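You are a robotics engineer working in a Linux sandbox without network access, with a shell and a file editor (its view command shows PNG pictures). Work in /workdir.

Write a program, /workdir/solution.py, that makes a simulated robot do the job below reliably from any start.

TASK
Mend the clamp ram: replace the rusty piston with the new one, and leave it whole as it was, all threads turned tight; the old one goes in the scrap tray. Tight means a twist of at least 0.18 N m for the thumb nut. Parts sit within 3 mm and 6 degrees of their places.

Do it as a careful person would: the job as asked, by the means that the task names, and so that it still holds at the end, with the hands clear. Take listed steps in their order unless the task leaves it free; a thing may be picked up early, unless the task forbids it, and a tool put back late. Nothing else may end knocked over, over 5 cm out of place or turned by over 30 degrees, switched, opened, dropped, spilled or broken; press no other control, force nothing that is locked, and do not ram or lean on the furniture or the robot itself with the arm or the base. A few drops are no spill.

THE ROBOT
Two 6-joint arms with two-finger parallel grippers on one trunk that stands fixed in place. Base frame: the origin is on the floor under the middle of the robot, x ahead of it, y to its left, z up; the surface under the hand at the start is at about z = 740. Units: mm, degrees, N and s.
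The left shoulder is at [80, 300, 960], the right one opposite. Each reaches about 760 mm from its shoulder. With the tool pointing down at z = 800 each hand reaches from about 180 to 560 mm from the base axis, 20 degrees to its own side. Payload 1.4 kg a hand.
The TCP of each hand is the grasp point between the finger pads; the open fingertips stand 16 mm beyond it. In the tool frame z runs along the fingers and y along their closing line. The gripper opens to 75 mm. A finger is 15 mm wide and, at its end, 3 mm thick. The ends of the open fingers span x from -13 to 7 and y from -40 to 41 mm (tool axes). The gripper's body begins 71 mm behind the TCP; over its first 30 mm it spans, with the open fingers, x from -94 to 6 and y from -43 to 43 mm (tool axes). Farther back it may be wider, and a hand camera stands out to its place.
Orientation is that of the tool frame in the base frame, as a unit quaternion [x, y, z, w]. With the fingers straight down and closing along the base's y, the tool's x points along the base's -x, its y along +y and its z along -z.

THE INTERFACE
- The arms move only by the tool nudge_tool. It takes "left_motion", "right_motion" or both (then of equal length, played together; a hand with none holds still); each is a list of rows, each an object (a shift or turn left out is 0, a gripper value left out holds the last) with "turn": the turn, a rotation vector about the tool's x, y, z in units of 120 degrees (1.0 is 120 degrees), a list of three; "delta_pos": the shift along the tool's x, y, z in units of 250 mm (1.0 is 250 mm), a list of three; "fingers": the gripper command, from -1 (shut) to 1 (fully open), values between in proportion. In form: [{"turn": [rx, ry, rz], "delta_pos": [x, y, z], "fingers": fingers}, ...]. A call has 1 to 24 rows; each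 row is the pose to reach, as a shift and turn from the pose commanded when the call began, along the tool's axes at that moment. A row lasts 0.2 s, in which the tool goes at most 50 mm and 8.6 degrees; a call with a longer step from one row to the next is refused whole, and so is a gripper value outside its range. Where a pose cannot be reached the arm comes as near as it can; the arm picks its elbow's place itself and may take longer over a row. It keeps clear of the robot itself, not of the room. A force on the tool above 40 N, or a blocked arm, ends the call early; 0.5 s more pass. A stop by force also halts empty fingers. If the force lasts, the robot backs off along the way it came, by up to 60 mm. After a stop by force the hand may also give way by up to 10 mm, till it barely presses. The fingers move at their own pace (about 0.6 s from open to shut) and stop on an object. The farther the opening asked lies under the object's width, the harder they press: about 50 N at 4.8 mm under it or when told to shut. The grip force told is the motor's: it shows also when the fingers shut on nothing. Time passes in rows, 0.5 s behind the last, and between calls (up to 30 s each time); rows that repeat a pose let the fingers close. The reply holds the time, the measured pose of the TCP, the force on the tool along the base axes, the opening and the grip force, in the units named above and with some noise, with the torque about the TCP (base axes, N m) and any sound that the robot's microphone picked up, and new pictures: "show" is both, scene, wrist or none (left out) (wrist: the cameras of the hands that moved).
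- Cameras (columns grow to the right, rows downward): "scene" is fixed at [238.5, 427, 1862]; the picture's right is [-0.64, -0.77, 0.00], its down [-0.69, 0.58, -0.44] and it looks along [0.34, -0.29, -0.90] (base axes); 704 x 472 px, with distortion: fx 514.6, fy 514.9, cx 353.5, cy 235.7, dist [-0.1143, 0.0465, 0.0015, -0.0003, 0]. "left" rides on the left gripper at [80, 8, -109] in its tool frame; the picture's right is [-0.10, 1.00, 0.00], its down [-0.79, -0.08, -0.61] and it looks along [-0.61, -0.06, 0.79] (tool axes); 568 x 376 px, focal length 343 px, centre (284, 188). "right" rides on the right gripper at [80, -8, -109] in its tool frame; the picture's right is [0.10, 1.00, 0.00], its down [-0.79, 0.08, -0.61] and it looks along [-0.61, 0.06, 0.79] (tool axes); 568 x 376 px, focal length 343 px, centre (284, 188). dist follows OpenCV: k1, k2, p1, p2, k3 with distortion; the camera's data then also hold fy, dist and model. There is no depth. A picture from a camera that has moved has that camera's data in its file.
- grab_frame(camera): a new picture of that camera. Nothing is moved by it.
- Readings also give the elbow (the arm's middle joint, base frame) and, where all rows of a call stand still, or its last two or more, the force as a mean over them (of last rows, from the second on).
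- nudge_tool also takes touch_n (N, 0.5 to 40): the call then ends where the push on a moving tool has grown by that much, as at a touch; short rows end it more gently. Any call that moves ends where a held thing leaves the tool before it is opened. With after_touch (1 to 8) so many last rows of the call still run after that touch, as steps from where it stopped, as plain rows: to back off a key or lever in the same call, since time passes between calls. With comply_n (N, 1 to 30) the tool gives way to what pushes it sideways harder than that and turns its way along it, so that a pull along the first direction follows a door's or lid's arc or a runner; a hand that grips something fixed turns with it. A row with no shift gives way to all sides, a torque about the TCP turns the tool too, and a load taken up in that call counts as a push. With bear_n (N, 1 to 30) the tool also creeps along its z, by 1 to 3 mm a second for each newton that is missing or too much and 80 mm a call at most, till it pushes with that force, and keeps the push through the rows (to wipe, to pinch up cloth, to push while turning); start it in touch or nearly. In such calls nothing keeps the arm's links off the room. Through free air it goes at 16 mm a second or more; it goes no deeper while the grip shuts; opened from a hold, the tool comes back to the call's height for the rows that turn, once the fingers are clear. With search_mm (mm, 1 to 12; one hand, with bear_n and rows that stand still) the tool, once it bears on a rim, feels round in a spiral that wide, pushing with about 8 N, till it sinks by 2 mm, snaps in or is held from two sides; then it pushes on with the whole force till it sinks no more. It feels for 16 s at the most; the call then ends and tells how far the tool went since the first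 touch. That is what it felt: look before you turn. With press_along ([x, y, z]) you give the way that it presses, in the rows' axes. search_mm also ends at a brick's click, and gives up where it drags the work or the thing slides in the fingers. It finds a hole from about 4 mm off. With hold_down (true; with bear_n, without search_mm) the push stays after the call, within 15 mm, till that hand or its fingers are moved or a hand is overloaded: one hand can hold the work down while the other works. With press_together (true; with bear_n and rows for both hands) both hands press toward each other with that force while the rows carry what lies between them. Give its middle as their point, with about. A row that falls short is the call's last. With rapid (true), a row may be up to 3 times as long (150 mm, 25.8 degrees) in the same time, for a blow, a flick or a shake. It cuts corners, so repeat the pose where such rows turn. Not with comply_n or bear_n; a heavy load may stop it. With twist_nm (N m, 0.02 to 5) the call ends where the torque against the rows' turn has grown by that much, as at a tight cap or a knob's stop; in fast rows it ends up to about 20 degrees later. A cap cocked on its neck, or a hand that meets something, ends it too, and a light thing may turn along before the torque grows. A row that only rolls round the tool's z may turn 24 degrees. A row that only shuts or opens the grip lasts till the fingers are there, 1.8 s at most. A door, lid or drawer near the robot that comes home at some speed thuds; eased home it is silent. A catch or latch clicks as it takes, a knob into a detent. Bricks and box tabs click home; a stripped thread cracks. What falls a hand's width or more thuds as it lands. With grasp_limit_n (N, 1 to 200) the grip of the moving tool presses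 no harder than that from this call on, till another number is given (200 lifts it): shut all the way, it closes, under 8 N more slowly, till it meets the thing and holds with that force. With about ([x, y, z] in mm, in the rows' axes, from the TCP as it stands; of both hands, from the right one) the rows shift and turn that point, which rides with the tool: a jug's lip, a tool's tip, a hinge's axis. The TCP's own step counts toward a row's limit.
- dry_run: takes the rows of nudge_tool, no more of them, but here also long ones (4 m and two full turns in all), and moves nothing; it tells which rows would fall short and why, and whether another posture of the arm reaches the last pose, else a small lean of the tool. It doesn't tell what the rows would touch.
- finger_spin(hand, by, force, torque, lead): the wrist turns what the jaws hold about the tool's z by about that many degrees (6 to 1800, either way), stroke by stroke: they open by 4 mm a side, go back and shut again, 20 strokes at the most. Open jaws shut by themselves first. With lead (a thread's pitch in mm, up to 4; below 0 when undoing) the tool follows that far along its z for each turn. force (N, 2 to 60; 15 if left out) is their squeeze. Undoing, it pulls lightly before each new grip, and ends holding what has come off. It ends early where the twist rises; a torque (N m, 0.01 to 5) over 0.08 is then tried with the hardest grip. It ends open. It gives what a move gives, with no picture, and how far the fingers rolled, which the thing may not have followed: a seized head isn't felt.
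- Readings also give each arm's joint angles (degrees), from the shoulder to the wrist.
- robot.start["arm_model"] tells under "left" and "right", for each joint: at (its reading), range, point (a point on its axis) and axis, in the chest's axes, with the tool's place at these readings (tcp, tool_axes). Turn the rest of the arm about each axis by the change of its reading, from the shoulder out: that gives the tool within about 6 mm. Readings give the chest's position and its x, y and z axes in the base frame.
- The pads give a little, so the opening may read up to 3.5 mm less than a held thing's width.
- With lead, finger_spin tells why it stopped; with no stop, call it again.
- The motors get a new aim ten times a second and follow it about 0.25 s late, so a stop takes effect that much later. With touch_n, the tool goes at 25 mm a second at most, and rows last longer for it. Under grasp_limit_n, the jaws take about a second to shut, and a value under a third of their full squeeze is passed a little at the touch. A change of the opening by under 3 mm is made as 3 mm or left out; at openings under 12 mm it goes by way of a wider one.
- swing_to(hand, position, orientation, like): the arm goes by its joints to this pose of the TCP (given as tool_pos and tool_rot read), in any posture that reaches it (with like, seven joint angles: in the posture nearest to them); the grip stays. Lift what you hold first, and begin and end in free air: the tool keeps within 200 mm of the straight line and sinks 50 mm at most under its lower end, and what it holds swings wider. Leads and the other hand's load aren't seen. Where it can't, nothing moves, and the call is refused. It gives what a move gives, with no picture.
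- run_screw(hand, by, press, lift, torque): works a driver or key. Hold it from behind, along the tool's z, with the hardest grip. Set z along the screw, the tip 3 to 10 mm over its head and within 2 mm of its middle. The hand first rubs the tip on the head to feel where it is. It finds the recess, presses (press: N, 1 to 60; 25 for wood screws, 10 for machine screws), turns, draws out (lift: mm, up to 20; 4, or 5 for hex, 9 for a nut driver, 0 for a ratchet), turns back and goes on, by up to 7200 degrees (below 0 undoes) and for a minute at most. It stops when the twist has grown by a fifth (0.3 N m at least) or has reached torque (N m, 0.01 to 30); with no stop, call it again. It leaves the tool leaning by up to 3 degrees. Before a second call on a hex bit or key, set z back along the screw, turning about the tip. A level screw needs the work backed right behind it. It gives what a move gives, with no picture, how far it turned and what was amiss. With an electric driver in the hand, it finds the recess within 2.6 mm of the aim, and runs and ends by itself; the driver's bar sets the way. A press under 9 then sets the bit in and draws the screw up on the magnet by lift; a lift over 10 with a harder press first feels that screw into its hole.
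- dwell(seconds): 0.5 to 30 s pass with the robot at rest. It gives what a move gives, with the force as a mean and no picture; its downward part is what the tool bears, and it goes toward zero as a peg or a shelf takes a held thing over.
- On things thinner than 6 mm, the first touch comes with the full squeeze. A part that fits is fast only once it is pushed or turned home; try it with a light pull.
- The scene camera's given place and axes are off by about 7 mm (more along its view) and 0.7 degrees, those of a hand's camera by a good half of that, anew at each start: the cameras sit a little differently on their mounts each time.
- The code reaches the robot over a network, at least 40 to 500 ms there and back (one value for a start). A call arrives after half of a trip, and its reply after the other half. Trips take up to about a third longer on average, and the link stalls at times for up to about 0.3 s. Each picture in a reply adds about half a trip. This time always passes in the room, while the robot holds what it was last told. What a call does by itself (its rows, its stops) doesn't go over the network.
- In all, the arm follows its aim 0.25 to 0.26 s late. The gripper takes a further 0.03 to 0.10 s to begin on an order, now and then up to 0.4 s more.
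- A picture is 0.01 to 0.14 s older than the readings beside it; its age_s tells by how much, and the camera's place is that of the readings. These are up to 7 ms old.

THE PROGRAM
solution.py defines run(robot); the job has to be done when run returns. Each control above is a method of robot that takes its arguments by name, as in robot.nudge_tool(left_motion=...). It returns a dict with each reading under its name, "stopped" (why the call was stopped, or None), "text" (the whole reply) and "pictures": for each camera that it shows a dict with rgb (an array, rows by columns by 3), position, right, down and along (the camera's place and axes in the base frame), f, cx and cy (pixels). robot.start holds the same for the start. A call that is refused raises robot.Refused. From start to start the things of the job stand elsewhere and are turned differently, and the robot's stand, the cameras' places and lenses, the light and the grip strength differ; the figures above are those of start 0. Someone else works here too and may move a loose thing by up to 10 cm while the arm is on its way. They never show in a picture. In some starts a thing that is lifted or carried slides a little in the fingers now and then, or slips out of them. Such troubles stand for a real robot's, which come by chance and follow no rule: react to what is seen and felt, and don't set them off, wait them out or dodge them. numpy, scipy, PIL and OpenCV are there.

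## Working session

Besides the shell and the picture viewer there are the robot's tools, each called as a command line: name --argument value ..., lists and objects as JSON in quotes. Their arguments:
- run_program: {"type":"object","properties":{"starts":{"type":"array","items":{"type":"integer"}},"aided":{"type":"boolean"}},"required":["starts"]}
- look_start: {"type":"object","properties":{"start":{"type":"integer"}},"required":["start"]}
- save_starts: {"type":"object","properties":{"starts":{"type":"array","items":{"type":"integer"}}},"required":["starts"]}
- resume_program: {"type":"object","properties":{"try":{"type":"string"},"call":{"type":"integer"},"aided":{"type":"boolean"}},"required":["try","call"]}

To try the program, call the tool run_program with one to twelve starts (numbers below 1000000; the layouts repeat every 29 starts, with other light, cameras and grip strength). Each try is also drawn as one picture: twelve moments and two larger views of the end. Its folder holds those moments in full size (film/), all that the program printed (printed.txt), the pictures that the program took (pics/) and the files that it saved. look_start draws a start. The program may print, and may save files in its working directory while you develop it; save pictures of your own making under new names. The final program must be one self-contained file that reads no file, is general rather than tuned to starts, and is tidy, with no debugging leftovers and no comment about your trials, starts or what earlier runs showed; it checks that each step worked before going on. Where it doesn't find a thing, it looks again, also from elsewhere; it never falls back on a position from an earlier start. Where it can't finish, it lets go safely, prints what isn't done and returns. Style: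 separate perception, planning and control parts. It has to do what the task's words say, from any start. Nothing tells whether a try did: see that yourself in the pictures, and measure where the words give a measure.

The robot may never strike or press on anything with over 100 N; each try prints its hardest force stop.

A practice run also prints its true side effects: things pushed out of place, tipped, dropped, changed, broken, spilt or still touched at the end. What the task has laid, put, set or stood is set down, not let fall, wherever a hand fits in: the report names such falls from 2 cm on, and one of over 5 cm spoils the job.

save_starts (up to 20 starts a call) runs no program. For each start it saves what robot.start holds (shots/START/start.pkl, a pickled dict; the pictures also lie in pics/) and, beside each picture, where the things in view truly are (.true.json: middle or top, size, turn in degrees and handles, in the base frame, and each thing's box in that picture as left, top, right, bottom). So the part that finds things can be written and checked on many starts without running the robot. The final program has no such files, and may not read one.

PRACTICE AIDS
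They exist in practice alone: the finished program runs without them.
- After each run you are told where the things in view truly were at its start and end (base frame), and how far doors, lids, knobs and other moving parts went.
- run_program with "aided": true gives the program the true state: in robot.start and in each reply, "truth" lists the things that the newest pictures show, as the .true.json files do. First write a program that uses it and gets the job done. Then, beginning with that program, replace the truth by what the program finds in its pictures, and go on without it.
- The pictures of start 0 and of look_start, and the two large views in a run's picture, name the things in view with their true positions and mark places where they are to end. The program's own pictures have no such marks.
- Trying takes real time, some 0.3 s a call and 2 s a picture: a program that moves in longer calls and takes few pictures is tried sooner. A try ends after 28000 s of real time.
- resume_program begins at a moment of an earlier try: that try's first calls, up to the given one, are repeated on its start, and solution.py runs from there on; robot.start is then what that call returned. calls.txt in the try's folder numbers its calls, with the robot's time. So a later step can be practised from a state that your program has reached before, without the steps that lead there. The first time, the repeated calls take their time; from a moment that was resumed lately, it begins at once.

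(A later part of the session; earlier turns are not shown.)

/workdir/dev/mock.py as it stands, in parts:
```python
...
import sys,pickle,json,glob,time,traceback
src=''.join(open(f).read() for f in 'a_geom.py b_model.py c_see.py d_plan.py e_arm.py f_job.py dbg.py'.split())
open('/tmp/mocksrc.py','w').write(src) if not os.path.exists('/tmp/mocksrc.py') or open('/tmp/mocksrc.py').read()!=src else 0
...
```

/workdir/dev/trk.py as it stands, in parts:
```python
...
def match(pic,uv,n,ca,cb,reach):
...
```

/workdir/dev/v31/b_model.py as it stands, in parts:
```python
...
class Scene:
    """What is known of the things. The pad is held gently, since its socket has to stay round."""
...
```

```bash
cd /workdir; for r in 113 95; do echo == $r; awk '/DONE put the rusty/{f=1} /DONE fit the new/{f=0} f' runs/031_start$r/printed.txt | grep -av "sag\|settle\|cand\|option" | grep -a "true\|lower\|wiggle\|INSERT\|Setback\|PICK\|hold ch\|LEVEL\|lift\|fit new" | cut -c1-140 | sed -n '8,75p'; done
```

```text
== 113
   lift lag [-3.06  1.46 -7.94  0.09  1.38  0.19] drift [-5.03  0.98 18.97  0.03  1.32  0.14]
[196]   fit new piston 0.73 165 [0.54 0.12 0.68 0.18 0.25 1.  ]
   hold change True [ 0.64 -0.4   0.42 -0.1   0.16  0.02]
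      true new piston [161. 185.  83.] -49.0 1 mine [163.8 184.5  81.4] -90.02 1.55
[198]   fit new piston 0.68 148 [0.47 0.13 0.62 0.19 0.23 1.02]
   hold change True [-0.28  0.22 -0.26  0.16  0.26  0.01]
      true new piston [ -2.   2. 179.] -77.0 1 mine [ -1.2   1.2 181.2] -120.13 0.21
[200]   fit new piston 0.69 151 [0.44 0.13 0.57 0.2  0.22 1.04]
   hold change True [ 0.04  0.   -0.22  0.06  0.09  0.  ]
      true new piston [ -2.   2. 179.] -77.0 1 mine [ -1.2   1.2 181. ] -120.13 0.36
[201]   fit new piston 0.77 188 [0.25 0.18 0.3  0.2  0.2  0.3 ]
[201]   fit new piston 0.79 191 [0.23 0.18 0.3  0.2  0.2  0.3 ]
[201]   fit new piston 0.77 188 [0.27 0.19 0.3  0.2  0.2  0.3 ]
   hold change False [-0.09  1.74 -0.68 -0.04 -0.57  0.27]
      true new piston [ -2.   2. 179.] -77.0 1 mine [ -2.    3.  180.3] -119.86 0.37
[204]   fit new piston 0.8 172 [0.48 0.13 0.62 0.19 0.21 1.16]
   hold change True [ 1.06 -2.22 -1.01 -0.28 -0.19  0.06]
      true new piston [  0.  -1. 167.] -77.0 1 mine [  0.8  -1.8 167. ] -119.49 0.27
[205]   fit new piston 0.88 194 [0.23 0.17 0.3  0.2  0.2  0.3 ]
[205]   fit new piston 0.63 140 [0.23 0.2  0.3  0.2  0.2  0.3 ]
[205]   fit new piston 0.87 190 [0.24 0.18 0.3  0.2  0.2  0.3 ]
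   hold change False [-0.51  0.86  1.7  -0.03 -0.16  0.08]
      true new piston [  0.  -1. 167.] -77.0 1 mine [  0.1  -0.9 168.7] -119.41 0.43
   lower [  0.11  -0.58 -10.8   -0.06   0.11] lag [ 0.57 -0.57  0.61]
   lower [ 0.55 -0.06  1.25  0.05  0.26] lag [ 1.03 -0.13  0.8 ]
   lower [ 0.75 -0.17  1.58 -0.03  0.09] lag [ 0.73 -0.4   1.58]
   lower [ 1.26 -0.58  1.05 -0.09  0.04] lag [ 1.24 -0.55 11.05]
[212]   fit new piston 0.54 26 [1.06 0.17 1.22 0.26 0.44 1.28]
[212]   fit new piston 0.8 32 [1.5  0.21 1.92 0.35 2.14 1.  ]
[212]   fit new piston 0.96 35 [1.44 0.23 1.71 0.38 1.91 1.  ]
[212]   fit new piston 0.34 39 [1.77 0.22 2.47 0.43 1.08 0.97]
[212]   fit new piston 0.91 30 [1.38 0.21 1.98 0.31 1.97 1.  ]
   hold change True [ 9.75 -4.9  -2.82 -1.35 -3.41  0.05]
      true new piston [ 1.  0. 94.] -76.0 0 mine [ 6.9 -3.6 92.5] -118.78 3.5
[213]   fit new piston 0.26 14 [0.81 2.97 0.3  0.2  0.2  0.67]
[213]   fit new piston 0.28 19 [0.61 1.17 0.3  0.2  0.2  0.54]
[213]   fit new piston 0.24 14 [0.77 1.26 0.3  0.2  0.2  0.63]
   hold change False None
      true new piston [ 1.  0. 94.] -76.0 0 mine [ 6.9 -3.6 92.5] -118.78 3.5
   INSERTED [10.54 -5.14 -1.42  2.51 -3.38]
[216]   fit new piston 0.49 93 [1.   0.2  1.26 0.17 0.51 1.13]
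[216]   fit new piston 0.77 171 [0.57 0.14 0.7  0.17 0.25 0.99]
[216]   fit new piston 0.77 170 [0.61 0.15 0.71 0.17 0.25 0.99]
[216]   fit new piston 0.76 169 [0.57 0.14 0.7  0.17 0.25 0.99]
[216]   fit new piston 0.41 66 [1.6  0.19 2.08 0.16 0.64 1.  ]
   hold change True [-9.8   1.67  1.82  0.42  3.76  0.02]
      true new piston [124.  32.  90.] -62.0 4 mine [124.6  30.9  89.3] -104.94 4.28
   lower [ 1.54 -0.22 -1.   -0.05 -0.36] lag [ 0.81 -0.12  8.98]
[222]   fit new piston 0.93 207 [ 0.5   0.21  1.05  0.1   0.17 10.  ]
      true new piston [131.  32.  64.] -62.0 0 mine [131.6  30.5  62.8] -105.13 0.0
Setback: the new piston did not go in
PICK new piston left 29.87 0.0 tilt 0.0
[225]   fit new piston 0.98 194 [0.82 0.39 1.42 0.18 0.29 9.97]
      true new piston [131.  32.  64.] -62.0 0 mine [132.4  31.2  62.3] -105.12 0.0
[227]   fit new piston 0.89 191 [0.49 0.22 1.11 0.12 0.17 9.95]
      true new piston [131.  32.  64.] -62.0 0 mine [130.1  31.8  62.9] -105.12 0.0
[229]   fit new piston 0.86 209 [0.25 0.14 0.63 0.11 0.18 9.98]
      true new piston [131.  32.  64.] -62.0 0 mine [130.9  31.5  63.3] -105.13 0.0
   lift lag [-1.95  0.71 -6.26  0.23  0.97  0.09] drift [-3.85  1.09 20.73  0.28  1.02  0.02]
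[232]   fit new piston 0.81 140 [0.61 0.15 0.76 0.14 0.22 1.02]
   hold change True [ 0.57 -0.31  0.74 -0.32  0.48  0.01]
      true new piston [128.  33.  85.] -62.0 1 mine [129.2  33.   83.1] -60.01 1.44
[234]   fit new piston 0.69 118 [0.54 0.15 0.73 0.14 0.24 1.04]
   hold change True [-2.61  1.83 -0.14  0.65  0.93 -0.03]
      true new piston [  1.   2. 177.] -120.0 0 mine [  1.4   1.8 180.5] -119.55 0.72
[236]   fit new piston 0.78 132 [0.5  0.15 0.68 0.14 0.22 1.05]
   hold change True [-0.1   0.07 -0.4   0.14  0.2  -0.01]
      true new piston [  1.   2. 177.] -120.0 0 mine [  1.3   1.7 180.2] -119.56 0.99
== 95
   lift lag [-2.28  0.47 -3.4   0.27  0.73 -0.06] drift [-3.74  1.06 25.04  0.31  0.76 -0.06]
[212]   fit new piston 0.78 164 [0.5  0.13 0.62 0.29 0.28 0.95]
   hold change True [-0.59  0.27 -0.01  0.11  0.25  0.01]
      true new piston [ 91. -65.  89.] 23.0 1 mine [ 92.6 -66.   89.7] -120.04 0.97
[214]   fit new piston 0.8 166 [0.41 0.12 0.49 0.29 0.23 0.97]
   hold change True [-0.02 -0.02  0.08 -0.04 -0.05  0.  ]
      true new piston [ -3.   0. 178.] 38.0 0 mine [ -1.9  -0.8 178. ] -105.55 0.44
[216]   fit new piston 0.76 154 [0.38 0.12 0.47 0.3  0.22 0.99]
   hold change True [ 0.02  0.    0.17 -0.03 -0.12  0.  ]
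      true new piston [-52.  32. 197.] 39.0 1 mine [-50.7  31.  196.9] -105.01 0.34
[219]   fit new piston 0.79 162 [0.37 0.11 0.45 0.3  0.21 1.  ]
   hold change True [-0.08  0.01  0.    0.04  0.02  0.  ]
      true new piston [  0.   2. 180.] 39.0 0 mine [  0.5   1.7 180.5] -104.71 0.19
[220]   fit new piston 0.9 234 [0.22 0.15 0.3  0.19 0.2  0.24]
[220]   fit new piston 0.7 184 [0.22 0.19 0.3  0.2  0.2  0.24]
[220]   fit new piston 0.88 230 [0.24 0.15 0.3  0.19 0.2  0.24]
   hold change False [-0.62  0.42  1.51  0.02 -0.06  0.02]
      true new piston [  0.   2. 180.] 39.0 0 mine [ -0.2   2.1 182. ] -104.69 0.13
[222]   fit new piston 0.79 162 [0.43 0.12 0.55 0.32 0.24 1.1 ]
   hold change True [ 0.54 -0.4  -1.34 -0.03 -0.    0.03]
      true new piston [ -1.   0. 168.] 39.0 0 mine [ -0.5  -0.5 168.1] -104.69 0.22
[223]   fit new piston 0.87 226 [0.22 0.15 0.3  0.19 0.2  0.24]
[223]   fit new piston 0.85 220 [0.21 0.15 0.3  0.19 0.2  0.24]
[223]   fit new piston 0.89 230 [0.23 0.15 0.3  0.19 0.2  0.24]
   hold change False [-0.42 -0.84  1.49  0.02 -0.07  0.02]
      true new piston [ -1.   0. 168.] 39.0 0 mine [ -1.   -1.3 169.6] -104.67 0.15
   lower [ 0.53 -0.12 -9.66 -0.08  0.05] lag [ 0.67 -0.29  1.71]
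   lower [ 0.62  0.12  2.13 -0.14 -0.21] lag [0.08 0.13 1.72]
   lower [ 0.73  0.21  1.37 -0.17 -0.23] lag [0.11 0.04 1.34]
   lower [ 2.01 -0.31  1.95 -0.32 -0.53] lag [ 0.84 -0.08 11.89]
[231]   fit new piston 0.6 29 [1.04 0.16 1.14 0.37 0.45 1.21]
[231]   fit new piston 0.79 30 [1.57 0.25 1.74 0.45 1.79 0.98]
[231]   fit new piston 0.84 32 [1.52 0.26 1.67 0.45 1.72 0.98]
[231]   fit new piston 0.76 31 [1.59 0.21 1.71 0.43 1.68 0.97]
[231]   fit new piston 0.72 26 [1.71 0.28 3.   0.49 3.16 1.  ]
   hold change True [11.5  -1.59 -5.31 -0.2  -1.98  0.08]
      true new piston [ 0.  1. 94.] 39.0 0 mine [10.5 -1.9 90.4] -104.52 2.51
[232]   fit new piston 0.07 6 [1.11 0.79 0.3  0.2  0.2  0.7 ]
[232]   fit new piston 0.12 9 [1.04 0.72 0.3  0.2  0.2  0.7 ]
[232]   fit new piston 0.07 6 [1.14 1.3  0.3  0.2  0.2  0.73]
   hold change False None
      true new piston [ 0.  1. 94.] 39.0 0 mine [10.5 -1.9 90.4] -104.52 2.51
   INSERTED [13.22 -2.63 -3.56  1.79 -2.28]
[235]   fit new piston 0.54 123 [0.94 0.21 1.1  0.28 0.45 1.1 ]
[235]   fit new piston 0.51 113 [1.04 0.21 1.19 0.24 0.49 0.96]
[235]   fit new piston 0.68 147 [0.63 0.22 0.68 0.33 0.33 0.93]
[235]   fit new piston 0.68 146 [0.59 0.2  0.67 0.33 0.33 0.93]
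[235]   fit new piston 0.46 88 [1.27 0.24 1.54 0.22 0.54 0.98]
   hold change True [-7.8   6.63 -0.14  3.09  3.82  0.08]
      true new piston [ -18. -143.   97.] 8.0 3 mine [ -13.5 -147.6   92.9] -134.88 5.09
   lower [ 0.97 -2.65 -2.87 -0.31 -0.47] lag [ 1.25 -0.26  6.44]
[242]   fit new piston 0.81 121 [0.5  0.57 1.11 0.21 0.18 9.99]
      true new piston [ -11. -148.   64.] 8.0 0 mine [ -10.5 -150.2   63.8] -135.57 0.0
Setback: the new piston did not go in
PICK new piston left -45.57 8.0 tilt 0.0
[245]   fit new piston 0.96 228 [0.55 0.49 1.03 0.26 0.3  9.82]
      true new piston [ -11. -148.   64.] 8.0 0 mine [  -8.8 -150.6   61.5] -135.56 0.0
[247]   fit new piston 0.9 199 [0.33 0.4  1.01 0.16 0.12 9.94]
      true new piston [ -11. -148.   64.] 8.0 0 mine [ -12.1 -149.8   63. ] -135.56 0.0
[250]   fit new piston 0.74 212 [0.18 0.19 0.57 0.2  0.15 9.85]
[250]   fit new piston 0.75 214 [0.18 0.19 0.57 0.2  0.15 9.85]
      true new piston [ -11. -148.   64.] 8.0 0 mine [ -11.1 -149.8   62.9] -135.58 0.0
   lift lag [-1.3   2.06 -7.36  0.66  0.78  0.09] drift [-3.43  2.58 19.99  0.67  0.8  -0.  ]
[254]   fit new piston 0.71 153 [0.56 0.16 0.75 0.2  0.25 1.  ]
   hold change True [-0.02  0.03  0.98  0.4   0.22 -0.03]
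      true new piston [ -14. -147.   84.] 8.0 1 mine [ -13.9 -149.4   84.3] -135.66 1.41
[256]   fit new piston 0.8 171 [0.43 0.12 0.55 0.18 0.2  1.02]
   hold change True [ 0.01  0.11  0.14  0.08 -0.1  -0.01]
```

```bash
cd /workdir/dev; cat base.py | head -12; python3 - <<'EOF'
exec(''.join(open(f).read() for f in 'a_geom.py b_model.py'.split()))
S=Scene()
for p in S.parts: print(p.name,p.least_seen,p.radius,p.guided)
import re,glob,collections
D=collections.defaultdict(list)
for f in glob.glob('../runs/031*/printed.txt')+glob.glob('../runs/026*/printed.txt'):
    L=open(f,errors='ignore').read().split('\n')
    for i,l in enumerate(L):
        if 'hold change True' in l:
            fs=[];j=i-1
            while (m:=re.match(r'\[(\d+)\]   fit (.*?) ([\d.]+) (\d+) \[',L[j])) and m[2]!='ram': fs.append((m[2],float(m[3]),int(m[4]),m[1]));j-=1
            fs=fs[::-1];ch=l.split('True')[1]
            big=ch.strip()=='None' or np.abs(np.array(ch.strip(' []').split(),float)).max()>3
            D[fs[0][0]].append(fs[0][2])
            if big or len(fs)>1: print(f[8:19],fs[0][3],fs[0][0],[(s,n) for _,s,n,_ in fs][:6],len(fs),ch,L[i+1].strip()[4:].replace(fs[0][0],'')[:70])
for k,v in D.items(): print(k,np.percentile(v,[0,10,50,90]))
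EOF
```

```text
import pickle,os,time
class Arm:
    def __init__(s,robot,hand):
        s.r=robot;s.h=hand;s.k=Kin(robot.start,hand);s.last=robot.start
        s.cmd=s.meas()
    def meas(s,rep=None):
        rep=rep or s.last
        return pose(Rot.from_quat(rep[s.h+'_tool_rot']).as_matrix(),np.array(rep[s.h+'_tool_pos']))
    def rows(s,Ts,fingers=None):
        out=[]
        for T in Ts:
            D=inv(s.cmd)@T
rubber pad 37.6 16.85 13.699999999999989
left thumb nut 24.8 12.770000000000001 16.200000000000003
right thumb nut 24.8 12.770000000000001 16.200000000000003
ram head 79.2 62.58006791303442 68.0
rusty piston 34.4 19.000000000000004 66.0
new piston 49.6 19.020000000000003 66.0
scrap tray 80 101.24228365658294 0
031_start11 177 rusty piston [(0.62, 122), (0.62, 123), (0.63, 128), (0.37, 53), (0.63, 122)] 5  [ 1.22  0.42 -0.01  0.17 -0.44 -0.  ]   [  47. -302.  124.] -135.0 1 mine [  50.1 -301.7  126.6] -74.88 0.39
031_start11 212 new piston [(0.54, 26), (0.8, 32), (0.96, 35), (0.34, 39), (0.91, 30)] 5  [ 9.75 -4.9  -2.82 -1.35 -3.41  0.05]   [ 1.  0. 94.] -76.0 0 mine [ 6.9 -3.6 92.5] -118.78 3.5
031_start11 216 new piston [(0.49, 93), (0.77, 171), (0.77, 170), (0.76, 169), (0.41, 66)] 5  [-9.8   1.67  1.82  0.42  3.76  0.02]   [124.  32.  90.] -62.0 4 mine [124.6  30.9  89.3] -104.94 4.28
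031_start11 248 new piston [(0.5, 22), (0.6, 26), (0.65, 26), (0.32, 33), (0.59, 24)] 5  [ 0.72  0.08  0.11  0.04 -0.   -0.01]   [ 0.  0. 94.] -120.0 0 mine [ 0.8  0.6 94.5] -119.25 0.31
031_start88 219 new piston [(0.45, 19), (0.43, 20), (0.47, 19), (0.23, 23), (0.47, 20), (0.69, 13)] 19  [-0.6   0.28 -0.59  0.01  0.05  0.  ]   [ 0.  0. 94.] -49.0 1 mine [-0.3  0.2 95.1] -134.88 0.48
031_start88 275 left thumb nut [(0.54, 31), (0.57, 33), (0.58, 34), (0.57, 33), (0.57, 33)] 5  [ 0.22  0.14 -0.35 -0.27  0.23 -0.02]   [  1.  44. 157.] -76.0 0 mine [  0.4  45.  156.9] -29.38 0.16
031_start88 279 left thumb nut [(0.6, 35), (0.6, 35), (0.6, 35), (0.6, 35), (0.61, 35)] 5  [ 0.04  0.01 -0.09 -0.04  0.09 -0.  ]   [  0.  43. 156.] -76.0 1 mine [ -1.6  44.  155.2] -30.2 0.4
031_start88 281 left thumb nut [(0.59, 35), (0.6, 35), (0.6, 36), (0.59, 35), (0.59, 34)] 5  [-0.02  0.01 -0.03  0.    0.06  0.  ]   [  3.  43. 147.] -76.0 1 mine [  1.5  44.3 146. ] -30.09 0.09
031_start11 184 rusty piston [(0.6, 128), (0.7, 155), (0.73, 162), (0.53, 102), (0.7, 154)] 5  [ 2.87 -0.06 -3.85 -0.07  1.69 -0.  ]   [  50. -303.  124.] -135.0 0 mine [  55.  -302.8  122.7] -90.28 1.48
031_start11 242 ram head [(0.13, 20), (0.78, 133), (0.77, 132), (0.44, 73), (0.78, 134)] 5  [ 0.03 -0.05 -4.93 -0.8   0.18  0.12]   [  2.   2. 185.] -90.0 0 mine [  1.7   2.  185.5] 0.2 0.75
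031_start10 492 rubber pad [(0.17, 9), (0.93, 61), (0.73, 38), (0.91, 58), (0.84, 41)] 5  [ 5.57 -0.05 -0.76  0.17  0.75 -0.01]   [-10. 150.  20.] -74.0 1 mine [ -8.3 150.1  16.2] -90.1 1.81
031_start95 138 right thumb nut [(0.58, 36), (0.6, 37), (0.58, 36), (0.59, 36), (0.61, 38)] 5  [-0.27 -0.91  1.05 -0.07  0.03  0.  ]   [  0. -45. 141.] 64.0 1 mine [  0.  -45.8 139.8] 165.84 0.35
031_start95 231 new piston [(0.6, 29), (0.79, 30), (0.84, 32), (0.76, 31), (0.72, 26)] 5  [11.5  -1.59 -5.31 -0.2  -1.98  0.08]   [ 0.  1. 94.] 39.0 0 mine [10.5 -1.9 90.4] -104.52 2.51
031_start95 235 new piston [(0.54, 123), (0.51, 113), (0.68, 147), (0.68, 146), (0.46, 88)] 5  [-7.8   6.63 -0.14  3.09  3.82  0.08]   [ -18. -143.   97.] 8.0 3 mine [ -13.5 -147.6   92.9] -134.88 5.09
031_start95 564 rubber pad [(0.62, 34), (0.75, 40), (0.75, 40), (0.72, 42), (0.73, 39)] 5  [-0.08 -0.31  0.11 -0.16  0.08 -0.  ]   [  1.   0. 156.] -14.0 0 mine [  0.3   0.7 154.5] -30.09 0.1
031_start71 45 rubber pad [(0.48, 28), (0.72, 45), (0.87, 61), (0.73, 46), (0.87, 61)] 5  [ 0.25 -0.16 -2.97 -0.04 -0.04 -0.  ]   [  0.  -1. 185.] -90.0 0 mine [ -0.5  -0.4 186.5] -120.06 0.61
031_start71 208 new piston [(0.86, 152)] 1  [ 3.15 -1.02  1.13 -0.6  -0.92  0.1 ]   [ 60. 191.  82.] -4.0 2 mine [ 59.1 191.8  84.2] -104.79 1.04
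031_start71 225 new piston [(0.58, 24), (0.79, 31), (0.79, 31), (0.58, 26), (0.74, 29)] 5  [ 5.39 -2.99 -0.45 -0.33 -1.4  -0.04]   [ 0. -1. 94.] -19.0 1 mine [ 4.1 -2.6 93.8] -119.85 1.8
026_start71 159 ram head [(0.2, 32), (0.9, 155), (0.91, 156), (0.34, 57), (0.91, 156)] 5  [ 0.09  0.25 -5.68  0.57  0.22  0.16]   [ -1.  -1. 176.] -90.0 0 mine [ -1.   -0.1 176.3] 0.1 0.4
026_start87 295 left thumb nut [(1.0, 59)] 1  [ 0.26  0.9   3.49  0.57 -0.23 -0.01]   [ 69. 245.  16.] 75.0 1 mine [ 68.2 246.5  17.1] -14.91 0.58
026_start87 353 right thumb nut [(0.54, 34), (0.63, 34), (0.63, 34), (0.62, 35), (0.66, 39)] 5  [-0.   -1.58  0.4  -7.39  0.   -0.01]   [  0. -45. 156.] 71.0 0 mine [ -0.8 -45.9 155.4] -179.78 7.44
026_start67 44 rubber pad [(0.59, 44), (0.59, 44), (0.59, 44), (0.55, 41), (0.59, 44)] 5  [ 0.24 -0.43 -0.37 -0.37 -0.34  0.07]   [  0.   2. 180.] -90.0 1 mine [ -0.6   1.8 180.7] -104.66 0.24
026_start67 211 new piston [(0.89, 136)] 1  [ 3.19 -0.75 -0.3  -0.43 -2.12  0.16]   [141. 206.  82.] -108.0 2 mine [142.6 206.3  81.3] -89.8 0.7
026_start67 266 ram head [(0.08, 13), (0.91, 155), (0.9, 152), (0.29, 48), (0.91, 155)] 5  [ 0.02 -0.33 -4.41 -0.67 -0.07  0.16]   [  2.   1. 187.] -89.0 1 mine [  1.7   0.1 188.1] 0.46 0.88
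026_start67 315 left thumb nut [(0.6, 34), (0.6, 34), (0.61, 34), (0.6, 34), (0.61, 35)] 5  [ 0.03  0.07 -0.08  0.01 -0.04  0.  ]   [-51.  15. 172.] 151.0 1 mine [-52.   15.1 171.1] -15.31 0.23
026_start67 377 right thumb nut [(0.0, 0), (1.0, 65), (1.0, 65), (0.11, 6), (1.0, 65)] 5  [ 0.28 -0.84 -7.27 -1.79 -0.45 -0.03]   [  3. -44. 157.] -150.0 3 mine [  2.6 -44.8 156.1] -164.31 2.8
026_start67 512 rubber pad [(0.59, 40), (0.59, 43), (0.57, 43), (0.44, 32), (0.58, 41)] 5  [ 0.42 -0.21 -0.27  0.02 -0.05 -0.02]   [ -1.   3. 194.] -90.0 1 mine [  1.2   2.7 192.6] -105.17 0.54
026_start67 513 rubber pad [(0.6, 41), (0.62, 45), (0.61, 45), (0.46, 33), (0.62, 45)] 5  [ 0.18 -0.1  -0.17 -0.01 -0.06 -0.  ]   [ -1.   3. 194.] -90.0 1 mine [  1.3   2.7 192.4] -105.22 0.66
026_start67 515 rubber pad [(0.61, 40), (0.49, 33), (0.62, 45), (0.54, 37), (0.62, 43)] 5  [ 0.13 -0.06 -0.1   0.01 -0.04 -0.  ]   [  0.   0. 182.] -90.0 1 mine [  1.6   0.  180.5] -105.34 0.8
026_start67 521 rubber pad [(0.51, 37), (0.51, 37), (0.53, 39), (0.51, 40), (0.51, 37)] 5  [-0.29  0.25  0.23  0.09  0.08 -0.  ]   [  0.  -1. 157.] -91.0 1 mine [  2.3  -1.2 155. ] -105.59 1.04
026_start63 41 rubber pad [(0.48, 36), (0.48, 36), (0.49, 37), (0.48, 36), (0.49, 37), (0.39, 12)] 19  [ 0.22 -0.27  1.49 -0.08  0.05  0.  ]   [ -2.   1. 176.] -90.0 1 mine [ -1.6   1.1 176.7] -119.63 0.58
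026_start63 223 new piston [(0.44, 17), (0.44, 20), (0.47, 19), (0.22, 24), (0.44, 17), (0.5, 10)] 19  None   [ 0.  0. 94.] -162.0 1 mine [ 0.  -0.5 95.2] -120.37 0.38
026_start63 488 rubber pad [(0.57, 35), (0.58, 36), (0.56, 35), (0.57, 36), (0.57, 36)] 5  [-0.1  -0.37  0.01 -0.38  0.05 -0.05]   [ -2.  -2. 192.] -75.0 0 mine [ -2.5  -2.1 191.7] -119.88 0.62
026_start63 489 rubber pad [(0.57, 36), (0.57, 36), (0.57, 36), (0.59, 37), (0.57, 36)] 5  [-0.01 -0.07 -0.01 -0.13  0.02 -0.  ]   [ -2.  -2. 192.] -75.0 0 mine [ -2.5  -2.3 191.5] -119.88 0.74
026_start63 491 rubber pad [(0.54, 37), (0.54, 37), (0.54, 37), (0.54, 37), (0.54, 37)] 5  [-0.07  0.02  0.04 -0.03  0.07 -0.  ]   [  1.   1. 181.] -75.0 0 mine [  0.9   0.5 180.7] -120.2 0.33
026_start63 501 rubber pad [(0.58, 42), (0.61, 44), (0.59, 43), (0.6, 43), (0.61, 44)] 5  [-0.2   0.54  0.31  0.21  0.17 -0.01]   [  0.   0. 157.] -76.0 1 mine [ -0.5   0.1 156.4] -120.56 0.52
rubber pad [ 9. 36. 55. 66.]
left thumb nut [31. 38. 48. 57.]
right thumb nut [ 0.  39.6 52.  59. ]
ram head [ 13.   94.7 135.  151.1]
rusty piston [ 75.   80.7 125.  142.9]
new piston [ 17.   30.  139.  163.6]
```

```bash
cd /workdir; for r in 71 88 95 113; do echo == $r; awk '/DONE tighten the/{f=1} /DONE fit the rubber/{f=0} f' runs/031_start$r/printed.txt | grep -av "sag\|settle\|cand\|option" | grep -a "true\|lower\|wiggle\|INSERT\|Setback\|PICK\|LEVEL\|MISFIT" | cut -c1-120 | sed -n '5,30p'; done
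```

```text
== 71
      true rubber pad [-14. 150.  21.] -135.0 0 mine [-13.6 149.6  20. ] -90.02 0.3
      true rubber pad [  1.   3. 194.] -164.0 1 mine [  2.5   2.4 192.9] -119.25 0.29
      true rubber pad [  1.   3. 194.] -164.0 1 mine [  2.7   2.2 192.5] -119.23 0.3
      true rubber pad [ -2.   1. 180.] -164.0 0 mine [ -0.2   0.3 177.6] -119.19 0.87
   lower [-0.69  0.4  -1.98  0.11 -0.48] lag [-0.8   0.54  8.97]
   lower [-1.73  1.   -1.52 -0.16 -0.06] lag [-1.41  1.44  5.63]
   wiggle 1.3 [ 1.04 -1.72 -1.27 -0.17 -0.22]
   wiggle 2.3 [-0.66 -1.89 -3.02 -0.14 -0.29]
   wiggle 3.3 [ 1.06  0.7  -2.37 -0.1   0.18]
MISFIT rubber pad 13.7
      true rubber pad [ -1.   2. 169.] -164.0 1 mine [  1.6   1.2 167.4] -119.04 0.39
      true rubber pad [ -3.   2. 182.] -164.0 1 mine [ -0.3   0.3 179.5] -119.12 0.38
   lower [ 1.57 -1.45 -8.9   0.38 -0.35] lag [ 1.36 -1.36  2.18]
   lower [ 2.95 -2.13 -2.59 -0.3  -0.93] lag [ 3.42 -0.81  7.27]
      true rubber pad [  0.   0. 157.] -164.0 2 mine [  2.2  -1.3 154.7] -118.99 0.91
   INSERTED [ 2.37 -1.35 -2.08  0.74 -0.8 ]
   LEVEL rubber pad 0.35
      true rubber pad [  0.   0. 156.] -164.0 0 mine [  0.    0.  156.8] 0.0 0.0
== 88
      true rubber pad [107. 111.  21.] -106.0 1 mine [107.  112.1  20.7] -105.59 0.9
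      true rubber pad [  0.   0. 193.] -135.0 1 mine [ -0.7  -0.3 191.8] -134.48 0.52
      true rubber pad [  0.   1. 193.] -135.0 1 mine [ -1.   -0.2 191.8] -134.46 0.7
      true rubber pad [  1.   1. 180.] -135.0 0 mine [  0.2   0.2 177.4] -134.49 0.65
   lower [ -0.46   0.23 -11.29   0.11  -0.07] lag [-0.43  0.33 -0.29]
   lower [ 0.57 -0.82 -3.6  -0.05 -0.16] lag [ 1.09 -0.01  6.41]
      true rubber pad [  1.   0. 156.] -135.0 1 mine [ -0.3  -0.4 154.4] -134.6 0.25
   INSERTED [-0.21 -0.36 -2.39  0.31 -0.08]
   LEVEL rubber pad 0
      true rubber pad [  1.   0. 156.] -135.0 0 mine [  0.    0.  156.8] 0.0 0.0
== 95
      true rubber pad [ -8. 150.  22.] -75.0 0 mine [ -8.9 150.4  20.4] -90.46 0.72
      true rubber pad [  0.   0. 193.] -14.0 0 mine [ -0.5   0.2 190.8] -30.45 0.26
      true rubber pad [-51.  29. 207.] -14.0 0 mine [-51.2  29.4 205.6] -29.65 0.28
      true rubber pad [  1.   1. 192.] -14.0 0 mine [ -0.2   1.6 190.3] -29.76 0.32
      true rubber pad [  2.  -2. 184.] -14.0 0 mine [  0.6  -1.2 181.6] -29.88 0.36
   lower [ 0.64  1.09 -8.26  0.29  0.04] lag [0.66 0.74 3.11]
   lower [ 0.33  0.84 -2.67  0.12 -0.18] lag [0.2  0.71 6.83]
      true rubber pad [  1.   0. 156.] -14.0 0 mine [  0.3   0.7 154.5] -30.09 0.1
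   INSERTED [ 0.35  0.65 -2.29 -0.1  -0.03]
   LEVEL rubber pad 0.29
      true rubber pad [  1.   0. 156.] -14.0 0 mine [  0.    0.  156.8] 0.0 0.0
== 113
      true rubber pad [  9. 151.  24.] -60.0 1 mine [  8.8 151.4  21.8] -90.05 0.61
      true rubber pad [  0.   0. 193.] -90.0 1 mine [ -0.6   0.1 191.4] -119.47 0.67
      true rubber pad [ -1.   0. 193.] -90.0 1 mine [ -0.8  -0.3 191.4] -119.51 0.88
      true rubber pad [  0.   0. 183.] -90.0 0 mine [  0.    0.  182.1] -119.73 0.57
   lower [ 0.61 -0.97 -8.82  0.08 -0.26] lag [ 0.4  -1.05  2.11]
   lower [ 1.07 -1.21 -1.65 -0.38 -0.5 ] lag [ 0.86 -0.96  8.07]
      true rubber pad [  1.  -1. 156.] -90.0 0 mine [  0.2  -0.6 156. ] -120.21 0.13
   INSERTED [ 0.26 -0.66 -0.78 -0.02 -0.15]
   LEVEL rubber pad 0.38
      true rubber pad [  1.  -1. 156.] -90.0 0 mine [  0.    0.  156.8] 0.0 0.0
```

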